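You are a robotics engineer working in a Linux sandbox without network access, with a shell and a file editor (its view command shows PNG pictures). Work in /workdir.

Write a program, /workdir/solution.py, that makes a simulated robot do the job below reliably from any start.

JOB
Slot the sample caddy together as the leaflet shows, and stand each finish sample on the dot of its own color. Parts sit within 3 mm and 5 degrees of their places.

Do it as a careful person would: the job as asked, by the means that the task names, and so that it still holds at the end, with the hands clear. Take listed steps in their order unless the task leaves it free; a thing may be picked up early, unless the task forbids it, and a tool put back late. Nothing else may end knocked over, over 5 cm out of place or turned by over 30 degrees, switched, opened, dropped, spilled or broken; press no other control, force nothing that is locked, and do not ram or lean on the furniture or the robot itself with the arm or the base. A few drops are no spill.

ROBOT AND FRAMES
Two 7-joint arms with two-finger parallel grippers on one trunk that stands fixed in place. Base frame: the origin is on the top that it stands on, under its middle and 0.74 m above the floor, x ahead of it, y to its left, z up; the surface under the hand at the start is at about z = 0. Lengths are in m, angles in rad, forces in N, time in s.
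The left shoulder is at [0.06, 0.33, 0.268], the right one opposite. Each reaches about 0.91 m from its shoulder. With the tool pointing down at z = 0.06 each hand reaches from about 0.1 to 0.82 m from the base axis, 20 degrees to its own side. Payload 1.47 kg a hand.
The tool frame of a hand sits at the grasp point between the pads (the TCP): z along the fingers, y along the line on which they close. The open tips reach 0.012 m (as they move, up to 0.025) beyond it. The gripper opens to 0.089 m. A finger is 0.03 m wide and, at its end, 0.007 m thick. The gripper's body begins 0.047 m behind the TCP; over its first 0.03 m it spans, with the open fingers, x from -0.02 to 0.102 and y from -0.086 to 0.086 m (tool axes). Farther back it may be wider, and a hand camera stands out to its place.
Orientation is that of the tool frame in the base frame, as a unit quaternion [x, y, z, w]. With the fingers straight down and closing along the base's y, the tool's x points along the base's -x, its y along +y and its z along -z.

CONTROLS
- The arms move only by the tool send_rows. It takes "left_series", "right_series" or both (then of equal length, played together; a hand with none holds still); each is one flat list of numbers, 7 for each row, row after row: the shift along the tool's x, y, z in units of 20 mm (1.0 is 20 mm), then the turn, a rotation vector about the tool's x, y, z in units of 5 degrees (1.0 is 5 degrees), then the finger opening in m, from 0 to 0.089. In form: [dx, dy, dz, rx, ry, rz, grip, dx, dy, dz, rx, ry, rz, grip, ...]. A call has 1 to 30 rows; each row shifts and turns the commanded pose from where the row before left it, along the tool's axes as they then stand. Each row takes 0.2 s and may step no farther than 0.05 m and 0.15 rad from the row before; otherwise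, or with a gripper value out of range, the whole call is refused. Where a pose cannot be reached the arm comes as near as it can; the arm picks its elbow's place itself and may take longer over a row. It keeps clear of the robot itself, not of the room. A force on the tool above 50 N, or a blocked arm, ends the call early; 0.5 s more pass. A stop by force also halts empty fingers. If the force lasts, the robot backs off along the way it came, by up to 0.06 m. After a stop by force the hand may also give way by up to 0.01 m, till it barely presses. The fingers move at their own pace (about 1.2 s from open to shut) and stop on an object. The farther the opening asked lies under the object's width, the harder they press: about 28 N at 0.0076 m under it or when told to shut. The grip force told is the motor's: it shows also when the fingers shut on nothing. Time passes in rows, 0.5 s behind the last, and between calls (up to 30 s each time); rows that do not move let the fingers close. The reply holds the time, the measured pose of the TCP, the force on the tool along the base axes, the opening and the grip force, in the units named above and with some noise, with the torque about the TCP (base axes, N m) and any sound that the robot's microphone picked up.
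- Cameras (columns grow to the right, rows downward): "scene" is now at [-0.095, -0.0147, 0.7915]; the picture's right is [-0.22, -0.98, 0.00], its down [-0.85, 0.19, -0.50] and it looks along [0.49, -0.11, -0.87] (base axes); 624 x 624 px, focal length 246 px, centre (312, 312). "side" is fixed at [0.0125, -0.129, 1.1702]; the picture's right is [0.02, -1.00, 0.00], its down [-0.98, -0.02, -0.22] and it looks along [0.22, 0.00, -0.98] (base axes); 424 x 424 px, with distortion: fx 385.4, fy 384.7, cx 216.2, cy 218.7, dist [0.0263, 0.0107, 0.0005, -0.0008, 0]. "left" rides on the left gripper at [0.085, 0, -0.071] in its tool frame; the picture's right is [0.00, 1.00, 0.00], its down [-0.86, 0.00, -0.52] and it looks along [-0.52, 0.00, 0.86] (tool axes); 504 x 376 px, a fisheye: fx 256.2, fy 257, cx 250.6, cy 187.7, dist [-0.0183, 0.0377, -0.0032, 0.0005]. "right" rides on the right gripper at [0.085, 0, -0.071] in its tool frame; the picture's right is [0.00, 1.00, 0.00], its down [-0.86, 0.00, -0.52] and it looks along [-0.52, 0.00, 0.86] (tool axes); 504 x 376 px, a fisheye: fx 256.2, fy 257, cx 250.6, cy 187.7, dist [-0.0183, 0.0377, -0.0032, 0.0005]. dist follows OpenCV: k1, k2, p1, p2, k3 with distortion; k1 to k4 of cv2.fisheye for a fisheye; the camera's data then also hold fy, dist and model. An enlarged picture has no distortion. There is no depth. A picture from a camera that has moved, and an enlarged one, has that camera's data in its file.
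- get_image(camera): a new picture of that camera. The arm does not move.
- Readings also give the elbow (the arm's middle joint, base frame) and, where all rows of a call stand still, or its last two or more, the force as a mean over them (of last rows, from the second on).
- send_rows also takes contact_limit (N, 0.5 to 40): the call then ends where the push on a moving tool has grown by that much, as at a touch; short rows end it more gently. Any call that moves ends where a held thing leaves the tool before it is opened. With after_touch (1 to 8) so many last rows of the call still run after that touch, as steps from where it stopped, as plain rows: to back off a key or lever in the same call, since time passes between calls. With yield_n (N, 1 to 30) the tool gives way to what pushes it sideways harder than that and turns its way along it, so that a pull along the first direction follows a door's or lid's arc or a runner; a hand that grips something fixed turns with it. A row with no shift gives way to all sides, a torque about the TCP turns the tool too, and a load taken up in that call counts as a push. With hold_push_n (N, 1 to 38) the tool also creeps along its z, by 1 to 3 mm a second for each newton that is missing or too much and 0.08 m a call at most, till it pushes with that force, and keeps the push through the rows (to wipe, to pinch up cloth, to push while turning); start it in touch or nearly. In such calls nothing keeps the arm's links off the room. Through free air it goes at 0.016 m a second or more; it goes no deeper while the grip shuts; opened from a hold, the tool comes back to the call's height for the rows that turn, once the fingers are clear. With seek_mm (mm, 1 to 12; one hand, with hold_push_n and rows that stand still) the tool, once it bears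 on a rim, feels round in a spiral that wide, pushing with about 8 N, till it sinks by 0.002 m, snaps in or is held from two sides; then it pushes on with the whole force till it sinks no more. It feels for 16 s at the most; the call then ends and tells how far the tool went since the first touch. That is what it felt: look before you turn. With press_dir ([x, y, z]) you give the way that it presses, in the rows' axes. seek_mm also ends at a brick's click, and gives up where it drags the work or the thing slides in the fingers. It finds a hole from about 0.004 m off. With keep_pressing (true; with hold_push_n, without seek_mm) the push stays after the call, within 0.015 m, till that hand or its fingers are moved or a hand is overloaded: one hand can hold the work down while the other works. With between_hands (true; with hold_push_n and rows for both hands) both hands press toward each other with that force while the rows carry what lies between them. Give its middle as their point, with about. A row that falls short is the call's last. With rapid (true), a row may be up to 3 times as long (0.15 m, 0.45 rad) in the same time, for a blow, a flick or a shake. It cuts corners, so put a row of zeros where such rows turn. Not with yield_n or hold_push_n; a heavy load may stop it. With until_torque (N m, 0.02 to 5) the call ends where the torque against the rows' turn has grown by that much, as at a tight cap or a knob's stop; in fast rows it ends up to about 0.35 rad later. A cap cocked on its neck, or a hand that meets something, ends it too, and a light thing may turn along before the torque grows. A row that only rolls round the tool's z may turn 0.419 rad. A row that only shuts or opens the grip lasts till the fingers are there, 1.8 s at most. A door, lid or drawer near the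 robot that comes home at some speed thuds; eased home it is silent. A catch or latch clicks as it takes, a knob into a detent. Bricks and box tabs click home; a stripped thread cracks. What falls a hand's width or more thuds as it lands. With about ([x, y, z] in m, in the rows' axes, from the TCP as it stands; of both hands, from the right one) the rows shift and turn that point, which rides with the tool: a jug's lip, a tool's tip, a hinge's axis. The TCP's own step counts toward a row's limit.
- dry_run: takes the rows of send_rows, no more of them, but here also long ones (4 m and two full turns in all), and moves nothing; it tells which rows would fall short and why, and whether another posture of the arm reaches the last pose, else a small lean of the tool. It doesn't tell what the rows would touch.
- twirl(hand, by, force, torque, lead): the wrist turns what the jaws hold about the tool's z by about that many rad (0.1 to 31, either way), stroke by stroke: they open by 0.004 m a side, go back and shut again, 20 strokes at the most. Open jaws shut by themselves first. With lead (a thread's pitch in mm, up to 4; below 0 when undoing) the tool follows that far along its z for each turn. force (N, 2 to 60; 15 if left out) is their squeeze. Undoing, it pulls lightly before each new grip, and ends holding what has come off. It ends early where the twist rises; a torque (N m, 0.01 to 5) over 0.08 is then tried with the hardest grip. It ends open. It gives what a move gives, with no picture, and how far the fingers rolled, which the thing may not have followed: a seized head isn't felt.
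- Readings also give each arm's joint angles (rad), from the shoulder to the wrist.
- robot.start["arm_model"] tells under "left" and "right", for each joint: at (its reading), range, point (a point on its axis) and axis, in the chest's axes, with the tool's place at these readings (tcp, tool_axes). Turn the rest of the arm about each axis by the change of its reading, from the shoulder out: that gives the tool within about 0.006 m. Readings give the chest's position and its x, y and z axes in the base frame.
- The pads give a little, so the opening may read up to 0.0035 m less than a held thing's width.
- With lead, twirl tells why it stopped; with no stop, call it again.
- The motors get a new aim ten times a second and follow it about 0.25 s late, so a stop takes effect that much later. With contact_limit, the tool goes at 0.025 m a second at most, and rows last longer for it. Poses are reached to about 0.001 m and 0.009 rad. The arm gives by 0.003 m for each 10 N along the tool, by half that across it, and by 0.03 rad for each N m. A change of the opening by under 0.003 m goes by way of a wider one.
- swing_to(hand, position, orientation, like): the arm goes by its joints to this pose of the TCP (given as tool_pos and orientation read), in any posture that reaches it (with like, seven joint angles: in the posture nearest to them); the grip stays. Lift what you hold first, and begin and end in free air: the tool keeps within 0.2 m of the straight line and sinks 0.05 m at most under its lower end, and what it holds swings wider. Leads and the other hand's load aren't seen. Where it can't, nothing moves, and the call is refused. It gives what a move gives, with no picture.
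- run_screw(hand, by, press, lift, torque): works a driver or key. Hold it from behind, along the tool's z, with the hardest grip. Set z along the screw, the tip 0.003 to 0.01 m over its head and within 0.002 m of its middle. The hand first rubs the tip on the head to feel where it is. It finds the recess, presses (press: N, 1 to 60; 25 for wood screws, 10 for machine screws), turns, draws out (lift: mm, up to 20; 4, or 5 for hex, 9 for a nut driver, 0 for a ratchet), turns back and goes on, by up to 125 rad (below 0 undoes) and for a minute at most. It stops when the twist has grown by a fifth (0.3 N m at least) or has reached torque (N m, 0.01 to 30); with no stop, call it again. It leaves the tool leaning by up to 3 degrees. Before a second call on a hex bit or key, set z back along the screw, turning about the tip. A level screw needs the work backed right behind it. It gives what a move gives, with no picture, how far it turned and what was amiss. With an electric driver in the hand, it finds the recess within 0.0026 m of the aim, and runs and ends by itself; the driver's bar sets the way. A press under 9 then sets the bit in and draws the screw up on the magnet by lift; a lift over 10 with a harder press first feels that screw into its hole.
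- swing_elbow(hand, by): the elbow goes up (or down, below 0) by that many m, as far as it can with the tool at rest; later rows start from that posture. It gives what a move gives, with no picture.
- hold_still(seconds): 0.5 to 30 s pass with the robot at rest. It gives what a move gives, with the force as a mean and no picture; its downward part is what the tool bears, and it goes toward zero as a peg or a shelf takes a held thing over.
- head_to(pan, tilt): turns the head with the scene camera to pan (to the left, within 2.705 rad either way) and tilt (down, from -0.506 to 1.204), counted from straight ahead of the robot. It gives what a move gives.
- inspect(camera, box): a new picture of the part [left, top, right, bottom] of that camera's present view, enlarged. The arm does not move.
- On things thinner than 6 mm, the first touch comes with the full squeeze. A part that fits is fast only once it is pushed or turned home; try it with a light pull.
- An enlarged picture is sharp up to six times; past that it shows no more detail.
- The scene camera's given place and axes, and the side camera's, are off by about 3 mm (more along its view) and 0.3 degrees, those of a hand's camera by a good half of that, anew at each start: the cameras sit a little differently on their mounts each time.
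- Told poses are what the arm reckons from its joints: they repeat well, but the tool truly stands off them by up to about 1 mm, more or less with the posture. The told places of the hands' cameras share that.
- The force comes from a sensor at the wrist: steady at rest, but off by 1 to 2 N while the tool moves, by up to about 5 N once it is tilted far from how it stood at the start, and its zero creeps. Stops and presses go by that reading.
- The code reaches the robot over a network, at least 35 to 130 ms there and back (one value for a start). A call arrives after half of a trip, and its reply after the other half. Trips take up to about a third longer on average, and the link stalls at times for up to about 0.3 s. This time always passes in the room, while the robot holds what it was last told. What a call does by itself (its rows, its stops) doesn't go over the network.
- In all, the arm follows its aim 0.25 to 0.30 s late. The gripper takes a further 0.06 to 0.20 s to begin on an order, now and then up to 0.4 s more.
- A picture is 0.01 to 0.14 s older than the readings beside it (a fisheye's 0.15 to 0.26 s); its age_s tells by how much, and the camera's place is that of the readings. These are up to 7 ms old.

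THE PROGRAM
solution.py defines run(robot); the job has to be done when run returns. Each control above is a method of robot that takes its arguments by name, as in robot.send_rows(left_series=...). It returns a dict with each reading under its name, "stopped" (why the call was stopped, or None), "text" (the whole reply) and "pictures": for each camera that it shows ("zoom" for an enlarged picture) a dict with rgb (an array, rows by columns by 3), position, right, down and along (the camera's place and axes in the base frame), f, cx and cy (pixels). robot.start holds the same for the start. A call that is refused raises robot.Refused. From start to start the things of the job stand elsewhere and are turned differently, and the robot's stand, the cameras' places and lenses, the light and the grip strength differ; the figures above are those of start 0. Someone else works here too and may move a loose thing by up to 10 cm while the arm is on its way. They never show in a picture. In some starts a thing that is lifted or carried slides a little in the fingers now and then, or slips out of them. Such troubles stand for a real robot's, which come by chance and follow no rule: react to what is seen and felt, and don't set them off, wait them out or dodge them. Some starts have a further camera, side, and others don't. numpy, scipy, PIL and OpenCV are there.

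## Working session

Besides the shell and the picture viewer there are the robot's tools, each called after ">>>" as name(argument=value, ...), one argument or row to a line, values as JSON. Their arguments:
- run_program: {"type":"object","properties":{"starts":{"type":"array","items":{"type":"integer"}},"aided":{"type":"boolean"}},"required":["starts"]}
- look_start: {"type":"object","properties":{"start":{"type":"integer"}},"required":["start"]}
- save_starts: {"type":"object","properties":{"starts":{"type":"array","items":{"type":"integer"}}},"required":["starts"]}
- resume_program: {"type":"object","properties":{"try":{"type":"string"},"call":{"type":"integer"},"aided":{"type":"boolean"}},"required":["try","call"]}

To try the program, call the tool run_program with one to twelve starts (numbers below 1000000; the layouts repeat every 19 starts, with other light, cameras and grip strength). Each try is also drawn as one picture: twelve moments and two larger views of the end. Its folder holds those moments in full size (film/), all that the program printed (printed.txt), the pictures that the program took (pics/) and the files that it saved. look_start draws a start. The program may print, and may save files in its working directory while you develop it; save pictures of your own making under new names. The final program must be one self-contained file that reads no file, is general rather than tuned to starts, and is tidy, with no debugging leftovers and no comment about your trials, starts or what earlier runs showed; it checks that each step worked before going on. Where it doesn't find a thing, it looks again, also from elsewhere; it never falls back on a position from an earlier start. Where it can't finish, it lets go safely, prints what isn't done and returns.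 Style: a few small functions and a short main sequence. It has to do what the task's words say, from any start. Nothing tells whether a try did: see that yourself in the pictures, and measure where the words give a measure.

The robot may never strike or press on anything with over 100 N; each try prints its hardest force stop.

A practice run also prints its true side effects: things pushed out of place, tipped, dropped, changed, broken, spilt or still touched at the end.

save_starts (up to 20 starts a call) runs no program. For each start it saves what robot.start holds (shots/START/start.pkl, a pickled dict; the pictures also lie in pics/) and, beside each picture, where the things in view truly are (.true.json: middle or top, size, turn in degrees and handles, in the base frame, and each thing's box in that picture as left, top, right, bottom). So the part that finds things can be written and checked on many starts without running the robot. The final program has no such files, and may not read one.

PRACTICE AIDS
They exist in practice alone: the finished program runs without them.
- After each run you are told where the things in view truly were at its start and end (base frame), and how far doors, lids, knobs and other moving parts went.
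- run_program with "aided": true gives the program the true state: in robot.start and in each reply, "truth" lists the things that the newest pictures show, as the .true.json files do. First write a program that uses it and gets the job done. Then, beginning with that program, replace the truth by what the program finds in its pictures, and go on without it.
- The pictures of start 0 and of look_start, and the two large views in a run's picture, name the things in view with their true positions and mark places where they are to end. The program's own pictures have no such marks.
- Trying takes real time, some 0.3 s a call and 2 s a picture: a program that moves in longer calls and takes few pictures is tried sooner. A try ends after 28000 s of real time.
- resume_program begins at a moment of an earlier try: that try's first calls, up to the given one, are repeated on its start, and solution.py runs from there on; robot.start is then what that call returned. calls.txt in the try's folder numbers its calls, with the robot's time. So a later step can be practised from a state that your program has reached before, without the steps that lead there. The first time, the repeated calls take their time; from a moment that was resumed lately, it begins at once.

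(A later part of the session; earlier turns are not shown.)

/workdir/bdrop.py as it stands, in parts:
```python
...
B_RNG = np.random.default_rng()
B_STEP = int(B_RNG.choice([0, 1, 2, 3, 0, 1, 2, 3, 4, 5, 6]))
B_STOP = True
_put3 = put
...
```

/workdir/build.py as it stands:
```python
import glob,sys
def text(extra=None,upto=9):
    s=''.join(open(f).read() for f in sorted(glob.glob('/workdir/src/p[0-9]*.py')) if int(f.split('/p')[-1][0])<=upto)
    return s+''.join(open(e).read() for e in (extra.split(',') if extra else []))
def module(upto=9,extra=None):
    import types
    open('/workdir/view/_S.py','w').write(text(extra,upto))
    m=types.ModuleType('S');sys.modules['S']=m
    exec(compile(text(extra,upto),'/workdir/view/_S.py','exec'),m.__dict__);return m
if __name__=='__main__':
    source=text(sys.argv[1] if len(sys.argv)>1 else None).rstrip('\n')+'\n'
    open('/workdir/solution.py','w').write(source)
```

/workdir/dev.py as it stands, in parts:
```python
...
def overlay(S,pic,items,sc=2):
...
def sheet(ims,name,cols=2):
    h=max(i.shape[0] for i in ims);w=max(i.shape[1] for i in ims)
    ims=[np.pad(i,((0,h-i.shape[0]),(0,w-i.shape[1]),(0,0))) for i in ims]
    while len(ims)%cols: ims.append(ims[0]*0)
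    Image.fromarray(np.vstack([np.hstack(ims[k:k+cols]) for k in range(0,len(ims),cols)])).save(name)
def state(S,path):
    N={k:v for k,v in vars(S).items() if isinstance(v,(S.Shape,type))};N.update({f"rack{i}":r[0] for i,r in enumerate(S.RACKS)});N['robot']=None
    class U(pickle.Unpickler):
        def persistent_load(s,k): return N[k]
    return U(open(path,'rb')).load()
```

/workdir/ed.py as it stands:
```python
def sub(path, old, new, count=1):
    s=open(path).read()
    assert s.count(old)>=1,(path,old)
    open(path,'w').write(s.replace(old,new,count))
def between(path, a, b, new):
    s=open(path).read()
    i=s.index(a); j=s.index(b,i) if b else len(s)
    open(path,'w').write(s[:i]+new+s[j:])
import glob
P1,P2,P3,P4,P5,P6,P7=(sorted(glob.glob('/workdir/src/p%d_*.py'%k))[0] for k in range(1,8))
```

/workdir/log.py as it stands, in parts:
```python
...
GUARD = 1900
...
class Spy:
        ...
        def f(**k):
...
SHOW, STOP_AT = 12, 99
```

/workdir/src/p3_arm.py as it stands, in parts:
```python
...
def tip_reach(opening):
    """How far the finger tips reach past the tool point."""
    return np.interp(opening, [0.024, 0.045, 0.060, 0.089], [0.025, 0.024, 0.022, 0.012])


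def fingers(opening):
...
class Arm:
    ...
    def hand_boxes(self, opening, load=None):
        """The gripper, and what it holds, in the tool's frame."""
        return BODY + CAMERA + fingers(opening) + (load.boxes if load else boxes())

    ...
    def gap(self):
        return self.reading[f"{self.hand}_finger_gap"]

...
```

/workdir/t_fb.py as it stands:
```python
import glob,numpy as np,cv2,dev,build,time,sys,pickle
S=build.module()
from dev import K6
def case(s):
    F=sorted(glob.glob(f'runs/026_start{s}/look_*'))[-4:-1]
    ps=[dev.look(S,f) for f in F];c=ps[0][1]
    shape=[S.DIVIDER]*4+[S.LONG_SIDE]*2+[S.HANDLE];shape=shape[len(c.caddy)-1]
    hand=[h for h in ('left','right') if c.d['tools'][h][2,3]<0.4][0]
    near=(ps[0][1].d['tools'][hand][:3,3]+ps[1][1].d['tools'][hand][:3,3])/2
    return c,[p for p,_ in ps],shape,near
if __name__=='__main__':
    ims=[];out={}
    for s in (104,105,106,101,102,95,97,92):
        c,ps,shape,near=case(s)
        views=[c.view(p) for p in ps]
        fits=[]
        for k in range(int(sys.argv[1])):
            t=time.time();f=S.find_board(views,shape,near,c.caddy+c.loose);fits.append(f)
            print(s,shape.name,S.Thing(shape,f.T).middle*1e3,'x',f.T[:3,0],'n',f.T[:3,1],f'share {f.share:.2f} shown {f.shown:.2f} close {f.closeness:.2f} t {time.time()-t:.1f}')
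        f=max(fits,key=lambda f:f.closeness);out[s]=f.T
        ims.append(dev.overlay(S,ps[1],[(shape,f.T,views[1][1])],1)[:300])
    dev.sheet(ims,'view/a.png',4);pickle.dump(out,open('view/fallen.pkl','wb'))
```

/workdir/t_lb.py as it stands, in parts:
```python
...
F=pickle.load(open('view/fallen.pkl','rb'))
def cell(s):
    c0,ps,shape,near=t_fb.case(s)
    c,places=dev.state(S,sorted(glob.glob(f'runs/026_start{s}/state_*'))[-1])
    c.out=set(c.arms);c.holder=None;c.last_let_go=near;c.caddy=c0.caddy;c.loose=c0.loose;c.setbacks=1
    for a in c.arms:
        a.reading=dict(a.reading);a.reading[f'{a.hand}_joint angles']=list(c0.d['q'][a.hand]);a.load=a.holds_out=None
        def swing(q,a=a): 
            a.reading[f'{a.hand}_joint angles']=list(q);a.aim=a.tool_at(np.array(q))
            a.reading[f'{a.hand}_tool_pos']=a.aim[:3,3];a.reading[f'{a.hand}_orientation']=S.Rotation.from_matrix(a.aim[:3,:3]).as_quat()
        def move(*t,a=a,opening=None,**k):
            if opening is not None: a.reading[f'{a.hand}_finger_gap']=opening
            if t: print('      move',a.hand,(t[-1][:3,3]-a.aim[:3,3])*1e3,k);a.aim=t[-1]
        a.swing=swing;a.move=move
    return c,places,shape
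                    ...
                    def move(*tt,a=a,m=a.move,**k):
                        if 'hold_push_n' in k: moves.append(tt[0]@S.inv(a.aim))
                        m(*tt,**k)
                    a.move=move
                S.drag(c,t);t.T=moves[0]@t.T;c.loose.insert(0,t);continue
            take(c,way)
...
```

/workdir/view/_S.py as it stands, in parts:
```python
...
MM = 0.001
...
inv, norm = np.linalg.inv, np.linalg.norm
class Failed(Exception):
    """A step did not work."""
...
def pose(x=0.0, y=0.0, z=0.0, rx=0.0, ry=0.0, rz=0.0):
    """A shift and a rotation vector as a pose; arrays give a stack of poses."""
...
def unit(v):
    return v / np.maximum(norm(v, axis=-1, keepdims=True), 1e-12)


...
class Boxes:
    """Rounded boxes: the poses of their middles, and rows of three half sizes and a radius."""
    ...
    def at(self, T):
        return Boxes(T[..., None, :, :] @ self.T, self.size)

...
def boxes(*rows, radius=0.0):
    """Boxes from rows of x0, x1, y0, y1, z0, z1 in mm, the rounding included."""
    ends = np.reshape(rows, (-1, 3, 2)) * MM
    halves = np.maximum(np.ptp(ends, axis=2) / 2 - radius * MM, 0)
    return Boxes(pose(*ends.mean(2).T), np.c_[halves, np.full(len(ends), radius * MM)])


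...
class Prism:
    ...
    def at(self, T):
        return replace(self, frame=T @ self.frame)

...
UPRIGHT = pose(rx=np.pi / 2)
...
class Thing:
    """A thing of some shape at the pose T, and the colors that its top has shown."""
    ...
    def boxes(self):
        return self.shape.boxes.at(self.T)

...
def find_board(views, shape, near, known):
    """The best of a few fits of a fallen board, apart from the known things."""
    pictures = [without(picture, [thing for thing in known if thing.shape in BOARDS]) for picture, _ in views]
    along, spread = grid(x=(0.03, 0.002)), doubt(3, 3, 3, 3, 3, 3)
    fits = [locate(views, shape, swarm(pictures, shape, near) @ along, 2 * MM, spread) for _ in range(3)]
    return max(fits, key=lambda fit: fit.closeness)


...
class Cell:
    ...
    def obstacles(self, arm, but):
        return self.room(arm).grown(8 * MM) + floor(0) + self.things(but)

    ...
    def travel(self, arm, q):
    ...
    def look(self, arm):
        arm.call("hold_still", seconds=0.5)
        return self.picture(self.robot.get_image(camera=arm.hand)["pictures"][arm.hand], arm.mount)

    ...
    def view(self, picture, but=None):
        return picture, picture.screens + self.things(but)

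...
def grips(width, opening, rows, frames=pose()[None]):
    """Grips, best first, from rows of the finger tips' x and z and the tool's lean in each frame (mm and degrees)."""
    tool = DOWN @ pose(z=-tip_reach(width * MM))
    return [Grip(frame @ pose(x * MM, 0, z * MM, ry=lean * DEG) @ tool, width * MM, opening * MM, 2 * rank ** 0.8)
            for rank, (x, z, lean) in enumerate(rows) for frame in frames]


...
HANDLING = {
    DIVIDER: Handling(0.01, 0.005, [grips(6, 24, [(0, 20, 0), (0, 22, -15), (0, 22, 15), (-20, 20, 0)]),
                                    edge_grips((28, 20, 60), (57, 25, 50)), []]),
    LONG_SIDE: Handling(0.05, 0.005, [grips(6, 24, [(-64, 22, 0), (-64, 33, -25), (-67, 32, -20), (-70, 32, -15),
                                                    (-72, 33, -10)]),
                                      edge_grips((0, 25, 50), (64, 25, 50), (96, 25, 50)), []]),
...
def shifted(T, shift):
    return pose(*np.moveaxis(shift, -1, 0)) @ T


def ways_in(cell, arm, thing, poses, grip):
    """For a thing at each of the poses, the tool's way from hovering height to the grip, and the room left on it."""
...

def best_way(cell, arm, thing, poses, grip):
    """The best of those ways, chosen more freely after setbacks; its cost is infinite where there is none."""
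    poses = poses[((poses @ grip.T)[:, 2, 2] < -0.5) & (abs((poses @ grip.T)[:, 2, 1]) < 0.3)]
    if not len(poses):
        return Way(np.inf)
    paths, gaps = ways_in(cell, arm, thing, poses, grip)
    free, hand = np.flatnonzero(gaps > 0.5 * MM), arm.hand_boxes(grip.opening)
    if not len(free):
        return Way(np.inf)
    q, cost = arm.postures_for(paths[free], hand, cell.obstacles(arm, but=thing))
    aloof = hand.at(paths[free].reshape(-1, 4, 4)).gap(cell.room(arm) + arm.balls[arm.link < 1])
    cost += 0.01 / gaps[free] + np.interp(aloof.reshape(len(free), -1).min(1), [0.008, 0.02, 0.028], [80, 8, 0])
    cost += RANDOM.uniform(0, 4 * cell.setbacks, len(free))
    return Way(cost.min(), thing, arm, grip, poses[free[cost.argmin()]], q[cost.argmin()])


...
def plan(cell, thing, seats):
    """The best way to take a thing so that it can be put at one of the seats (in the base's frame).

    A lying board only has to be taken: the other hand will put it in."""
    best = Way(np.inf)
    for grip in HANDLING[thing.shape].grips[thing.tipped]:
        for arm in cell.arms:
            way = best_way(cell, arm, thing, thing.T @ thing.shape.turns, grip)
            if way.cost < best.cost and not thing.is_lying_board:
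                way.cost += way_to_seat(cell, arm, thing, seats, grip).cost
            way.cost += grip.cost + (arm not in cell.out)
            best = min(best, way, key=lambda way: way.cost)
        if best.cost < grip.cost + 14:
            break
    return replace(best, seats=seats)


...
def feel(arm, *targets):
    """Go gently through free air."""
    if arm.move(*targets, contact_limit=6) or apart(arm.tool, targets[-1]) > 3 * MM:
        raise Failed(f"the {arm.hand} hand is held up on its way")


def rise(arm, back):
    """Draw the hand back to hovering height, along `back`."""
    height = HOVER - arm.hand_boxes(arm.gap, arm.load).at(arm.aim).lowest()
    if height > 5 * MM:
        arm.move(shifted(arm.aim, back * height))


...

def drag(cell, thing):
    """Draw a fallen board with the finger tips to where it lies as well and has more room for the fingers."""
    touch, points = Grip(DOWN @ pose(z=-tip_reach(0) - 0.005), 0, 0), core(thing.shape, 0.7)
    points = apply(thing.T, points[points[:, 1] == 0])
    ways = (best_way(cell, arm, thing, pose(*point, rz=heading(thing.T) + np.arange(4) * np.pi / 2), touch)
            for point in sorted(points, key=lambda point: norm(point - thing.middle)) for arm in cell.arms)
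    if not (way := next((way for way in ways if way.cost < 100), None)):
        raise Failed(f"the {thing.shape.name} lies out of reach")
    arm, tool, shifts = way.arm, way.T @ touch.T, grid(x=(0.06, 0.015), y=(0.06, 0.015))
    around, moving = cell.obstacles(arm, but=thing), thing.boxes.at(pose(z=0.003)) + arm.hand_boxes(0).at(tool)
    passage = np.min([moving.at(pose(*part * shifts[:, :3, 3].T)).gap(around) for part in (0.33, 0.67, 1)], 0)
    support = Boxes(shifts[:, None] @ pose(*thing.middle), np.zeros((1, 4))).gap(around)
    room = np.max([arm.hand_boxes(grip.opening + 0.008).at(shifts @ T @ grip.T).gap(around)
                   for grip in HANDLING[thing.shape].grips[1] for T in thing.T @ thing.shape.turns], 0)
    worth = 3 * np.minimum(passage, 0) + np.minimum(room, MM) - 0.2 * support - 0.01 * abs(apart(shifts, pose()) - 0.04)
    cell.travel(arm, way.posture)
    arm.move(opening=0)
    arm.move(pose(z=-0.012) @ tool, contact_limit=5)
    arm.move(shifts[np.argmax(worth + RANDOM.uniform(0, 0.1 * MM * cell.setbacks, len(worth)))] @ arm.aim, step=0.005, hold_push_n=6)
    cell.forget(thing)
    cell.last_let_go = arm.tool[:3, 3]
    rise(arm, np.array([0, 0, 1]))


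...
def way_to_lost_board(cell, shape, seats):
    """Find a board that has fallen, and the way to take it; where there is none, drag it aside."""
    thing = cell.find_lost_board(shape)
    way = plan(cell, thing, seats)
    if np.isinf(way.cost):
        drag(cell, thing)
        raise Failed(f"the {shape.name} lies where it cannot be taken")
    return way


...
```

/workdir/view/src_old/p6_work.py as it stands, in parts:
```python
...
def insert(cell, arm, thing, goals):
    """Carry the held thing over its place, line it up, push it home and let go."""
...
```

```bash
cd /workdir; grep -E "send_rows|drag|find_lost|plan|hand_over|FAILED" runs/029_start115/log.txt | grep -v "swing_to" | sed -e 's/  */ /g' | cut -d' ' -f2- | cut -c1-230 | head -90
```

```text
#168 find_lost_board (FAILED-like) [ 370.07 -187.72 23.4 ] x [ 0.99 -0.1 0. ] n [-0. -0.01 1. ]
#171 send_rows left 298.2 [ 370. -187.5 209.8] F [-0.9, -0.1, 0.1] gap 0.0 18.2 
#172 send_rows left 305.6 [ 370.1 -187.8 50.3] F [-0.8, 0.3, 0.9] gap 0.0 18.5 {'contact_limit': 5} stopped in row 6 (left hand): touch 
#173 send_rows left 308.2 [ 370.2 -142. 45.6] F [-0.8, -0.1, 0.1] gap 0.0 18.7 {'hold_push_n': 6} 
#174 send_rows left 309.9 [ 369. -142.2 196.1] F [-0.9, -0.1, 0.5] gap 0.0 18.3 
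#174 drag done (FAILED-like)
#187 find_lost_board (FAILED-like) [ 370.32 -187.99 23.67] x [ 0.99 -0.1 0. ] n [-0. -0.02 1. ]
#190 send_rows left 341.6 [ 371.1 -187.8 210. ] F [-1.1, -0.1, 0.1] gap 0.0 18.4 
#191 send_rows left 349.0 [ 370.6 -188.4 50.2] F [-0.8, -0.3, 1.2] gap 0.0 18.0 {'contact_limit': 5} stopped in row 6 (left hand): touch 
#192 send_rows left 351.6 [ 385.5 -142.9 45.8] F [-1.1, -0.3, 0.2] gap 0.0 18.1 {'hold_push_n': 6} 
#193 send_rows left 353.3 [ 385.5 -143.1 195.8] F [-0.9, -0.4, 0.1] gap 0.0 18.4 
#193 drag done (FAILED-like)
#206 find_lost_board (FAILED-like) [ 370. -187.52 23.73] x [ 0.99 -0.1 0. ] n [-0. -0.01 1. ]
#209 send_rows left 384.7 [ 370.1 -188.2 210.6] F [-0.6, 0.0, 0.2] gap 0.0 18.5 
#210 send_rows left 392.1 [ 370.5 -187.9 50.2] F [-0.7, -0.6, 0.4] gap 0.0 18.0 {'contact_limit': 5} stopped in row 6 (left hand): touch 
#211 send_rows left 394.8 [ 358. -146.2 50. ] F [1.1, -3.7, 5.2] gap 0.0 17.9 {'hold_push_n': 6} 
#212 send_rows left 396.4 [ 356.5 -143.9 190.7] F [-0.7, -0.2, -0.2] gap 0.0 17.8 
#212 drag done (FAILED-like)
#225 find_lost_board (FAILED-like) [ 367.01 -178.48 23.14] x [ 1. -0.08 0. ] n [-0. -0.01 1. ]
#228 send_rows left 427.5 [ 367.2 -178.9 210.5] F [-0.5, -0.2, 0.6] gap 0.0 18.3 
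#229 send_rows left 434.9 [ 367.5 -178.7 50.3] F [-0.5, -0.5, 1.2] gap 0.0 18.3 {'contact_limit': 5} stopped in row 6 (left hand): touch 
#230 send_rows left 437.4 [ 340. -151.3 50.6] F [2.2, -2.5, 6.6] gap 0.0 17.7 {'hold_push_n': 6} 
#231 send_rows left 439.2 [ 337.9 -150.3 190.2] F [-0.9, -0.2, 0.2] gap 0.0 18.6 
#231 drag done (FAILED-like)
#244 find_lost_board (FAILED-like) [ 366.76 -178.24 23.33] x [ 1. -0.08 0. ] n [-0. -0. 1.]
#247 send_rows left 472.1 [ 367. -178.3 210.5] F [-0.5, -0.3, 0.2] gap 0.0 18.3 
#248 send_rows left 479.5 [ 366.8 -178.2 50.1] F [-1.0, 0.2, 1.8] gap 0.0 18.1 {'contact_limit': 5} stopped in row 6 (left hand): touch 
#249 send_rows left 481.6 [ 395.8 -165. 50.2] F [-5.7, -0.8, 8.8] gap 0.0 17.9 {'hold_push_n': 6} 
#250 send_rows left 483.2 [ 396.4 -162.1 191.5] F [-0.6, -0.4, 0.1] gap 0.0 18.5 
#250 drag done (FAILED-like)
#263 find_lost_board (FAILED-like) [ 366.95 -178.17 23.46] x [ 1. -0.08 0. ] n [-0. 0.01 1. ]
#266 send_rows left 516.9 [ 367.1 -178.4 210.6] F [-0.2, -0.6, 0.0] gap 0.0 18.2 
#267 send_rows left 524.2 [ 367.5 -178. 50.2] F [-0.5, -0.3, 0.9] gap 0.0 18.3 {'contact_limit': 5} stopped in row 6 (left hand): touch 
#268 send_rows left 526.7 [ 395.4 -150.3 50.1] F [-2.4, -3.6, 5.3] gap 0.0 18.4 {'hold_push_n': 6} 
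#269 send_rows left 528.4 [ 396.8 -148.9 192.3] F [-0.7, -0.7, 0.2] gap 0.0 18.2 
#269 drag done (FAILED-like)
#282 find_lost_board (FAILED-like) [ 382.16 -165.89 23.74] x [ 1. -0.09 -0. ] n [ 0. -0.01 1. ]
#285 send_rows left 559.0 [ 382.4 -165.8 210.6] F [-0.8, -0.6, 0.1] gap 0.0 18.3 
#286 send_rows left 566.5 [ 382.5 -165.9 50.2] F [-0.5, -0.3, 1.0] gap 0.0 18.3 {'contact_limit': 5} stopped in row 6 (left hand): touch 
#287 send_rows left 568.6 [ 368.7 -138. 50.2] F [1.1, -3.3, 5.4] gap 0.0 18.2 {'hold_push_n': 6} 
#288 send_rows left 570.2 [ 367.6 -135.3 190.7] F [-0.7, -0.7, -0.3] gap 0.0 17.9 
#288 drag done (FAILED-like)
#301 find_lost_board (FAILED-like) [ 382.27 -165.61 23.18] x [ 1. -0.08 -0. ] n [ 0. -0.01 1. ]
#304 send_rows left 600.9 [ 382.9 -166. 210.2] F [-0.1, -0.5, -0.1] gap 0.0 18.4 
#305 send_rows left 608.3 [ 383.1 -165.8 50.2] F [-0.3, -0.4, 0.7] gap 0.0 18.1 {'contact_limit': 5} stopped in row 6 (left hand): touch 
#306 send_rows left 611.0 [ 368.9 -122.7 50.1] F [0.7, -3.4, 5.4] gap 0.0 17.7 {'hold_push_n': 6} 
#307 send_rows left 612.6 [ 367.3 -120.2 190.5] F [-0.3, -0.4, -0.4] gap 0.0 18.2 
#307 drag done (FAILED-like)
#320 find_lost_board (FAILED-like) [ 377.94 -153.83 23.53] x [ 1. -0.07 0. ] n [0. 0.01 1. ]
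#320 plan short divider at [ 377.94 -153.83 23.53] tipped 1 axis [-0.07 -1. 0.01] arm right grip [ 28. -19.6 20. 90. 0. 0. ] q [ 0.54 -0.4 0.02 2.53 -0. 1.01 0.63] cost 12 
#322 send_rows right 641.2 [ 343. -251.4 193.2] F [-0.8, 0.3, 0.2] gap 0.0695 0.0 
#325 send_rows right 649.4 [ 350.2 -151.8 192.9] F [-0.7, 0.1, 0.1] gap 0.0695 0.0 
#326 send_rows right 654.3 [ 350.6 -152.1 87.5] F [-0.7, 0.5, 0.3] gap 0.0695 0.0 {'contact_limit': 6} 
#329 send_rows right 659.0 [ 350.3 -151.3 43.1] F [-0.7, 0.1, 0.3] gap 0.0695 0.0 {'contact_limit': 6} 
#330 send_rows right 660.9 [ 350.3 -151.2 43.1] F [-1.0, 0.5, 0.7] gap 0.0601 23.9 
#331 send_rows right 662.6 [ 350.4 -152. 192.7] F [-0.7, 0.3, -0.3] gap 0.0601 23.0 
#333 hand_over FAILED the right arm did not arrive: stopped (right hand): the held thing left the tool; the commanded pose is now the measured one
#333 hand_over FAILED the short divider has left the fingers
#333 hand_over FAILED the short divider has left the fingers
#346 find_lost_board (FAILED-like) [544.67 -1.57 2.37] x [-0.7 -0.71 -0. ] n [-0.01 0.01 1. ]
#346 plan short divider at [544.67 -1.57 2.37] tipped 1 axis [-0.71 0.7 -0.02] arm right grip [ 57. 20.93 25. -90. 0. 0. ] q [ 0.4 0.22 0.21 1.87 -0.07 1.05 -0.15] cost 33 
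#349 send_rows right 698.7 [428.1 33.3 192.7] F [-0.2, 0.4, 0.2] gap 0.0596 0.0 
#352 send_rows right 704.1 [499.2 -36.5 194. ] F [-0.6, -0.1, 0.3] gap 0.0596 0.1 
#353 send_rows right 709.8 [499.8 -38.5 69.9] F [-0.5, 0.6, 0.3] gap 0.0596 0.0 {'contact_limit': 6} 
#356 send_rows right 713.5 [500.7 -38.4 25. ] F [-0.5, 0.3, 0.1] gap 0.0596 0.0 {'contact_limit': 6} 
#357 send_rows right 715.5 [500.8 -38.8 25.2] F [-0.2, 0.3, 1.5] gap 0.05 23.7 
#358 send_rows right 717.3 [498.5 -37.6 194.3] F [-0.6, 0.3, -0.2] gap 0.05 23.2 
#360 plan short divider at [400. 0. 270.] tipped 0 axis [-0. 0. 1.] arm left grip [ -6.47 0. 46.15 0. -15. 0. ] q [0.58 0.14 0.06 1.39 0.22 1.75 1.06] cost 10 
#362 send_rows left 726.7 [444.6 -90.3 396.6] F [-0.6, -1.4, -0.3] gap 0.0239 0.2 
#365 send_rows left 729.6 [405.8 2.6 395.8] F [-0.5, -1.2, -0.5] gap 0.0239 0.1 
#366 send_rows left 732.4 [405.7 3.3 342. ] F [-0.8, -1.2, -0.5] gap 0.0239 0.1 {'contact_limit': 6} 
#369 send_rows left 736.2 [406.2 3.1 297.1] F [-0.6, -1.4, -0.8] gap 0.0239 0.0 {'contact_limit': 6} 
#370 send_rows left 737.6 [406.2 3.3 296.9] F [-0.9, -0.6, -0.6] gap 0.0061 24.0 
#371 send_rows right 738.9 [356.7 -41.5 275.6] F [-0.5, 0.3, 1.1] gap 0.0605 0.1 
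#372 send_rows right 739.9 [378.4 -96.9 274.9] F [-0.7, 0.4, 0.7] gap 0.0601 0.1 
#372 hand_over done
#379 send_rows left 753.0 [ 362.8 -156.3 82.2] F [-0.3, -1.3, -0.2] gap 0.0061 23.6 {'contact_limit': 6} 
#383 send_rows left 756.2 [ 362.2 -155.9 66.5] F [-0.7, -0.3, 0.7] gap 0.0061 24.0 {'contact_limit': 8} stopped in row 2 (left hand): touch 
#384 send_rows left 757.8 [ 362.1 -155.9 66.5] F [-0.5, -1.3, -0.5] gap 0.0128 0.0 
#385 send_rows left 759.5 [ 361.8 -155.4 197.6] F [-0.4, -1.7, -0.9] gap 0.0128 0.1 
```

```bash
cd /workdir; ls runs/029_start115/look_* | tr '\n' ' ' | sed 's/runs\/029_start115\/look_//g'; cat > t_y.py <<'EOF'
import build,dev,sys,glob,numpy as np
S=build.module()
ims=[]
for n in sys.argv[2:]:
    p,c=dev.look(S,glob.glob(f'runs/{sys.argv[1]}*/look_{int(n):04d}.pkl')[0])
    ims.append(dev.overlay(S,p,[],1))
dev.sheet(ims,'view/a.png',3)
EOF
```

```text
0159.pkl 0162.pkl 0165.pkl 0168.pkl 0178.pkl 0181.pkl 0184.pkl 0187.pkl 0197.pkl 0200.pkl 0203.pkl 0206.pkl 0216.pkl 0219.pkl 0222.pkl 0225.pkl 0235.pkl 0238.pkl 0241.pkl 0244.pkl 0254.pkl 0257.pkl 0260.pkl 0263.pkl 0273.pkl 0276.pkl 0279.pkl 0282.pkl 0292.pkl 0295.pkl 0298.pkl 0301.pkl 0311.pkl 0314.pkl 0317.pkl 0320.pkl 0324.pkl 0328.pkl 0337.pkl 0340.pkl 0343.pkl 0346.pkl 0351.pkl 0355.pkl 0364.pkl 0368.pkl 0377.pkl 0378.pkl 0381.pkl 0382.pkl 0387.pkl 0388.pkl 
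```

```bash
cd /workdir; python3 - <<'EOF'
from ed import *
between(P6,'def drag(',None,'''def pushes(shape):
    """Places for the shut fingers just beside each edge of a lying board."""
    box = shape.boxes[0]
    return grips(0, 0, [(0, -2.4, 0)], [box.T @ UPRIGHT @ pose(rz=k * np.pi / 2) @ pose(y=side * (reach + 0.011))
                                        for k, reach in enumerate(box.size[[2, 0, 2, 0]]) for side in (1, -1)])


def best_push(cell, thing, way):
    """The worth and the shift of the best push from the end of a way: the board is to pass freely, stay on its
    support, and end with room for the fingers."""
    arm, tool, around = way.arm, way.tool(), cell.obstacles(way.arm, but=thing)
    lengths = np.arange(0, 0.1, 0.01)
    direction = unit((thing.middle - (tool @ pose(z=tip_reach(0)))[:3, 3]) * [1, 1, 0])
    shifts = pose(*np.outer(direction, lengths))
    passage = np.minimum.accumulate((thing.boxes.at(pose(z=0.003)) + arm.hand_boxes(0).at(tool)).at(shifts).gap(around))
    support = Boxes(shifts[:, None] @ pose(*thing.middle), np.zeros((1, 4))).gap(around)
    room = np.max([arm.hand_boxes(grip.opening + 0.006).at(shifts @ T @ grip.T).gap(around)
                   for grip in HANDLING[thing.shape].grips[1] for T in thing.T @ thing.shape.turns], 0)
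    worth = (np.minimum(room[1:], room[:-1]).clip(max=MM)
             + (3 * np.minimum(passage - min(passage[0], 0), 0) - 0.2 * support - 0.01 * lengths)[1:])
    return worth.max() - 0.05 * MM * way.cost, direction * (lengths[1:][worth.argmax()] + 0.004)


def push_aside(cell, thing):
    """Push a fallen board by one of its edges to where it can be taken."""
    ways = [best_way(cell, arm, copy.copy(thing), thing.T @ thing.shape.turns, grip)
            for grip in pushes(thing.shape) for arm in cell.arms]
    options = [(*best_push(cell, thing, way), way) for way in ways if np.isfinite(way.cost)]
    if not options:
        raise Failed(f"the {thing.shape.name} lies out of reach")
    _, shift, way = max(options, key=lambda option: option[0])
    arm = way.arm
    cell.travel(arm, way.posture)
    arm.move(opening=0)
    try:
        feel(arm, way.tool(0.02), way.tool())
        arm.move(shifted(way.tool(), shift), contact_limit=6)
        arm.move(shifted(arm.aim, -0.003 * unit(shift)))
    finally:
        cell.last_let_go = thing.middle + shift
        rise(arm, way.back)
''')
sub(P6,'''    return replace(best, seats=seats)
''','''    return replace(best, thing=best.thing, seats=seats)
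''') if False else None
sub(P7,'drag it aside','push it aside');sub(P7,'        drag(cell, thing)','        push_aside(cell, thing)')
sub('log.py','"drag"','"push_aside"')
s=open('t_lb.py').read()
s=s.replace("if 'hold_push_n' in k: moves.append(tt[0]@S.inv(a.aim))","if k.get('contact_limit')==6 and len(tt)==1: moves.append(tt[0]@S.inv(a.aim))").replace("S.drag(c,t);t.T=moves[0]@t.T;c.loose.insert(0,t);continue","S.push_aside(c,t);t.T=S.pose(*moves[0][:3,3]*(1-0.004/S.norm(moves[0][:3,3])))@t.T;continue")
s=s.replace("if t: print('      move',a.hand,(t[-1][:3,3]-a.aim[:3,3])*1e3,k);a.aim=t[-1]","if t:\n                print('      move',a.hand,(t[-1][:3,3]-a.aim[:3,3])*1e3,k);a.aim=t[-1];a.reading[f'{a.hand}_tool_pos']=a.aim[:3,3]")
s=s.replace("def cell(s):\n    c0,ps,shape,near=t_fb.case(s)\n    c,places=dev.state(S,sorted(glob.glob(f'runs/026_start{s}/state_*'))[-1])","def cell(s):\n    if s==115:\n        ps=[dev.look(S,f'runs/029_start115/look_{n:04d}.pkl') for n in (159,162,165,168)];c0=ps[-1][1];shape=S.DIVIDER;near=np.array([.355,-.155,0])\n        F[s]=S.find_board([c0.view(p) for p,_ in ps],shape,near,c0.caddy+c0.loose).T\n    else: c0,ps,shape,near=t_fb.case(s)\n    c,places=dev.state(S,sorted(glob.glob(f'runs/02[67]_start{s}/state_*'))[-1])")
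open('t_lb.py','w').write(s)
EOF
OMP_NUM_THREADS=1 python3 t_lb.py 115 2>&1 | cut -c1-220
```

```text
115 short divider [ 370.07 -187.72   23.24] tipped 1 caddy 3
      move left [   0.1     0.39 -195.31] {'contact_limit': 6}
      move left [ -3.52 -33.82   0.  ] {'contact_limit': 6}
      move left [0.31 2.98 0.  ] {}
      move left [  0.     0.   329.28] {}
      move right [   0.1     0.39 -195.31] {'contact_limit': 6}
      move right [ -7.65 -73.6    0.  ] {'contact_limit': 6}
      move right [0.31 2.98 0.  ] {}
      move right [  0.     0.   329.28] {}
   take left grip [ 57.   -20.93  25.  ] z [ 0.  1. -0.] w 50 cost 10 tool [ 302.47 -286.44   44.06] q [ 1.17  0.75  0.05  1.07 -0.04  1.34  1.11]
   take right grip [-20.   0.  45.] z [ 0.  0. -1.] w 6 cost 6 tool [420.   0. 295.] q [ 0.56  0.07  0.19  1.48 -0.01  1.59  0.75]
      move left [ 0. 60.  0.] {}
   giver q [ 0.01 -0.25  0.23  2.75  1.8   1.47 -0.93] tool [343.    80.93 275.  ] [-0. -1. -0.]
   put 2.7885512130188577
   6s
```

```bash
cd /workdir; cat > t_x.py <<'EOF'
import sys
args=sys.argv[1:];sys.argv=sys.argv[:1]
from t_lb import *
c,places,shape=cell(115);t=S.Thing(shape,F[115]);c.loose.insert(0,t)
for g in S.pushes(shape):
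    for arm in c.arms[:1]:
        w=S.best_way(c,arm,S.copy.copy(t),t.T@shape.turns,g)
        print(g.T[:3,3]*1e3,w.cost,S.ways_in(c,arm,S.copy.copy(t),t.T@shape.turns,g)[1]*1e3, S.best_push(c,t,w) if np.isfinite(w.cost) else '', (w.T@g.T)[:3,3]*1e3 if np.isfinite(w.cost) else '',w.tool()[:3,3]*1e3 if np.isfinite(w.cost) else '')
EOF
OMP_NUM_THREADS=1 python3 t_x.py
```

```text
[ -0.  -22.6  61. ] inf [-160.     -7.76]   
[ -0.  -22.6 -21. ] 13.159643256965449 [-159.28    1.12] (np.float64(7.966754186559976e-05), array([-0.  , -0.03, -0.  ])) [ 374.26 -147.14   46.2 ] [ 374.35 -146.75    1.  ]
[-83.  -22.6  20. ] 7.528620841010245 [-159.65    3.6 ] (np.float64(-0.0001239643168625998), array([ 0.01, -0.  , -0.  ])) [ 452.57 -196.5    45.94] [ 287.56 -178.94    0.54]
[ 83.  -22.6  20. ] 21.435658400466632 [-159.45    0.59] (np.float64(-0.0008193161948354192), array([-0.01,  0.  , -0.  ])) [ 287.46 -179.33   45.74] [ 452.67 -196.11    0.74]
[ -0.  -22.6 -21. ] 12.431467416693419 [-159.28    1.12] (np.float64(0.00011607633387928458), array([-0.  , -0.03, -0.  ])) [ 374.26 -147.14   46.2 ] [ 374.35 -146.75    1.  ]
[  0.  -22.6  61. ] inf [-160.     -7.76]   
[ 83.  -22.6  20. ] 22.791560038716472 [-159.45    0.59] (np.float64(-0.0008871112767479113), array([-0.01,  0.  , -0.  ])) [ 287.46 -179.33   45.74] [ 452.67 -196.11    0.74]
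[-83.  -22.6  20. ] 6.67448180184352 [-159.65    3.6 ] (np.float64(-8.125736490426354e-05), array([ 0.01, -0.  , -0.  ])) [ 452.57 -196.5    45.94] [ 287.56 -178.94    0.54]
```

```bash
cd /workdir; python3 - <<'EOF'
from ed import *
sub(P6,'''    ways = [best_way(cell, arm, copy.copy(thing), thing.T @ thing.shape.turns, grip)
            for grip in pushes(thing.shape) for arm in cell.arms]
''','''    ways = [best_way(cell, arm, Thing(thing.shape, T), T[None], grip)
            for T in thing.T @ thing.shape.turns for grip in pushes(thing.shape) for arm in cell.arms]
''')
EOF
OMP_NUM_THREADS=1 python3 t_lb.py 115 2>&1 | cut -c1-220
```

```text
115 short divider [ 370.07 -187.72   23.24] tipped 1 caddy 3
      move right [  -0.      0.   -150.11] {'contact_limit': 6}
      move right [-13.93   1.45   0.  ] {'contact_limit': 6}
      move right [ 2.98 -0.31  0.  ] {}
      move right [  0.     0.   149.21] {}
      move right [  -0.      0.   -150.11] {'contact_limit': 6}
      move right [-13.93   1.45   0.  ] {'contact_limit': 6}
      move right [ 2.98 -0.31  0.  ] {}
      move right [  0.     0.   149.21] {}
      move right [   0.      0.   -150.11] {'contact_limit': 6}
      move right [-13.93   1.45   0.  ] {'contact_limit': 6}
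      move right [ 2.98 -0.31  0.  ] {}
      move right [  0.     0.   149.21] {}
   6s
```

```bash
cd /workdir; cat > t_x.py <<'EOF'
import sys
args=sys.argv[1:];sys.argv=sys.argv[:1]
from t_lb import *
c,places,shape=cell(115);t=S.Thing(shape,F[115]);c.loose.insert(0,t)
def tr(f,e,a):
    if f.f_code.co_name=='best_push':
        def loc(f,e,a):
            if e=='return':
                L=f.f_locals;print('dir',L['direction'],'cost',L['way'].cost);[print('  ',k,L[k]*1e3) for k in ('passage','support','room','worth')]
            return loc
        return loc
sys.settrace(tr)
for g in S.pushes(shape)[:4]:
    for T in t.T@shape.turns:
        w=S.best_way(c,c.arms[0],S.Thing(shape,T),T[None],g)
        if np.isfinite(w.cost): S.best_push(c,t,w)
EOF
OMP_NUM_THREADS=1 python3 t_x.py
```

```text
dir [-0.1  -0.99  0.  ] cost 13.159643256965449
   passage [ -0.26 -10.26 -19.22 -19.3  -19.39 -19.39 -19.39 -19.39 -19.39 -19.39]
   support [ 3.24  3.24  3.24 -0.19  3.24  3.24  3.24  3.24  3.24  3.24]
   room [ 2.22  5.97  4.88  1.77 -2.15 -7.54 -1.78 -2.58 -3.46  0.61]
   worth [-29.75 -56.72 -56.4  -60.6  -66.09 -66.19 -61.33 -62.31 -62.41]
dir [-0.99  0.1   0.  ] cost 7.528620841010245
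   passage [-0.26 -0.27 -0.28 -0.28 -0.29 -0.3  -0.31 -0.32 -0.33 -0.34]
   support [3.24 3.24 3.24 3.24 3.24 3.24 3.24 3.24 3.24 3.24]
   room [ 2.22  2.23  2.24  2.25  2.26  2.58  3.76  9.97 19.6  23.76]
   worth [ 0.23  0.1  -0.03 -0.15 -0.28 -0.4  -0.53 -0.66 -0.78]
dir [ 0.99 -0.1   0.  ] cost 21.435658400466632
   passage [-0.26 -0.26 -0.26 -0.26 -0.26 -0.26 -0.26 -0.26 -0.26 -0.26]
   support [ 3.24  3.24  3.24  3.24  3.24  3.24  3.24  5.33 14.6  23.24]
   room [2.22 2.22 3.89 2.21 2.21 2.43 2.2  2.2  2.19 2.19]
   worth [ 0.25  0.15  0.05 -0.05 -0.15 -0.25 -0.77 -2.72 -4.55]
```

```bash
cd /workdir; python3 - <<'EOF'
from ed import *
sub(P6,'''def best_way(cell, arm, thing, poses, grip):''','''def from_above(tools):
    """Which tool poses point downward, with their fingers about level."""
    return (tools[..., 2, 2] < -0.5) & (abs(tools[..., 2, 1]) < 0.3)


def best_way(cell, arm, thing, poses, grip):''')
sub(P6,'''    poses = poses[((poses @ grip.T)[:, 2, 2] < -0.5) & (abs((poses @ grip.T)[:, 2, 1]) < 0.3)]
''','''    poses = poses[from_above(poses @ grip.T)]
''')
sub(P6,'''    room = np.max([arm.hand_boxes(grip.opening + 0.006).at(shifts @ T @ grip.T).gap(around)
                   for grip in HANDLING[thing.shape].grips[1] for T in thing.T @ thing.shape.turns], 0)
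''','''    room = np.max([ways_in(cell, arm, thing, shifts @ T, replace(grip, opening=grip.opening + 0.006))[1]
                   for grip in HANDLING[thing.shape].grips[1] for T in thing.T @ thing.shape.turns if from_above(T @ grip.T)]
                  or [0 * lengths], 0)
''')
EOF
OMP_NUM_THREADS=1 python3 t_x.py;OMP_NUM_THREADS=1 python3 t_lb.py 115 2>&1 | cut -c1-220
```

```text
dir [-0.1  -0.99  0.  ] cost 13.159643256965449
   passage [ -0.26 -10.26 -19.22 -19.3  -19.39 -19.39 -19.39 -19.39 -19.39 -19.39]
   support [ 3.24  3.24  3.24 -0.19  3.24  3.24  3.24  3.24  3.24  3.24]
   room [ 2.22  5.97  4.88  1.77 -2.15 -7.54 -1.78 -2.58 -3.46  0.61]
   worth [-29.75 -56.72 -56.4  -60.6  -66.09 -66.19 -61.33 -62.31 -62.41]
dir [-0.99  0.1   0.  ] cost 7.528620841010245
   passage [-0.26 -0.27 -0.28 -0.28 -0.29 -0.3  -0.31 -0.32 -0.33 -0.34]
   support [3.24 3.24 3.24 3.24 3.24 3.24 3.24 3.24 3.24 3.24]
   room [ 2.22  2.23  2.24  2.25  2.26  2.58  3.76  9.97 19.6  23.76]
   worth [ 0.23  0.1  -0.03 -0.15 -0.28 -0.4  -0.53 -0.66 -0.78]
dir [ 0.99 -0.1   0.  ] cost 21.435658400466632
   passage [-0.26 -0.26 -0.26 -0.26 -0.26 -0.26 -0.26 -0.26 -0.26 -0.26]
   support [ 3.24  3.24  3.24  3.24  3.24  3.24  3.24  5.33 14.6  23.24]
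   room [2.22 2.22 3.89 2.21 2.21 2.38 2.2  2.2  2.19 2.19]
   worth [ 0.25  0.15  0.05 -0.05 -0.15 -0.25 -0.77 -2.72 -4.55]
115 short divider [ 370.07 -187.72   23.24] tipped 1 caddy 3
      move right [  -0.      0.   -150.11] {'contact_limit': 6}
      move right [-13.93   1.45   0.  ] {'contact_limit': 6}
      move right [ 2.98 -0.31  0.  ] {}
      move right [  0.     0.   149.21] {}
      move right [  -0.      0.   -150.11] {'contact_limit': 6}
      move right [-13.93   1.45   0.  ] {'contact_limit': 6}
      move right [ 2.98 -0.31  0.  ] {}
      move right [  0.     0.   149.21] {}
      move right [   0.      0.   -150.11] {'contact_limit': 6}
      move right [-13.93   1.45   0.  ] {'contact_limit': 6}
      move right [ 2.98 -0.31  0.  ] {}
      move right [  0.     0.   149.21] {}
   9s
```

```bash
cd /workdir; python3 - <<'EOF'
from ed import *
sub(P6,'''    room = np.max([ways_in(cell, arm, thing, shifts @ T, replace(grip, opening=grip.opening + 0.006))[1]
                   for grip in HANDLING[thing.shape].grips[1] for T in thing.T @ thing.shape.turns if from_above(T @ grip.T)]
                  or [0 * lengths], 0)
''','''    room = np.max([ways_in(cell, arm, thing, shifts @ T, grip)[1] for grip in HANDLING[thing.shape].grips[1]
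                   for T in thing.T @ thing.shape.turns if from_above(T @ grip.T)] or [0 * lengths], 0)
''')
EOF
OMP_NUM_THREADS=1 python3 t_x.py;OMP_NUM_THREADS=1 python3 t_lb.py 115 2>&1 | cut -c1-220
```

```text
dir [-0.1  -0.99  0.  ] cost 13.159643256965449
   passage [ -0.26 -10.26 -19.22 -19.3  -19.39 -19.39 -19.39 -19.39 -19.39 -19.39]
   support [ 3.24  3.24  3.24 -0.19  3.24  3.24  3.24  3.24  3.24  3.24]
   room [-0.8   3.93  3.93 -0.28 -2.66 -4.56 -4.8  -5.56 -1.55 -1.42]
   worth [-31.54 -56.72 -57.68 -61.11 -63.1  -63.44 -64.31 -64.41 -60.49]
dir [-0.99  0.1   0.  ] cost 7.528620841010245
   passage [-0.26 -0.27 -0.28 -0.28 -0.29 -0.3  -0.31 -0.32 -0.33 -0.34]
   support [3.24 3.24 3.24 3.24 3.24 3.24 3.24 3.24 3.24 3.24]
   room [-0.8  -0.79 -0.78 -0.77 -0.76  1.23  1.71  9.39 19.31 21.71]
   worth [-1.57 -1.69 -1.8  -1.92 -2.04 -0.4  -0.53 -0.66 -0.78]
dir [ 0.99 -0.1   0.  ] cost 21.435658400466632
   passage [-0.26 -0.26 -0.26 -0.26 -0.26 -0.26 -0.26 -0.26 -0.26 -0.26]
   support [ 3.24  3.24  3.24  3.24  3.24  3.24  3.24  5.33 14.6  23.24]
   room [-0.8  -0.8   1.85  4.   -0.81  2.93 -0.82 -0.82 -0.83 -0.83]
   worth [-1.55 -1.65  0.05 -1.86 -1.96 -2.07 -2.59 -4.55 -6.38]
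115 short divider [ 370.07 -187.72   23.24] tipped 1 caddy 3
      move right [  -0.      0.   -150.11] {'contact_limit': 6}
      move right [-63.66   6.61   0.  ] {'contact_limit': 6}
      move right [ 2.98 -0.31  0.  ] {}
      move right [  0.     0.   149.21] {}
   take left grip [ 57.   -20.93  25.  ] z [ 0.  1. -0.] w 50 cost 13 tool [ 253.13 -180.78   44.06] q [ 1.2   0.29  0.01  1.77 -0.01  1.09  1.11]
   take right grip [-20.   0.  45.] z [ 0.  0. -1.] w 6 cost 6 tool [407.65 -18.48 295.  ] q [ 0.83 -0.01 -0.1   1.58 -0.    1.58  1.91]
      move left [55.43 22.96  0.  ] {}
   giver q [ 0.41  0.74 -0.26  1.42  1.01  2.41 -0.91] tool [452.96  83.63 275.  ] [-0.92 -0.38 -0.  ]
   put 4.358322831958468
   6s
```

```bash
cd /workdir; python3 - <<'EOF'
from ed import *
sub('bdrop.py','B_STOP = True','B_STOP, STOP_AT, GUARD = False, B_STEP + 1, 1150')
sub('bdrop.py','[0, 1, 2, 3, 0, 1, 2, 3, 4, 5, 6]','[0, 1, 1, 2, 2, 3, 3, 4, 4, 5, 6]')
EOF
python3 build.py log.py,bdrop.py
```

```text
(no output)
```

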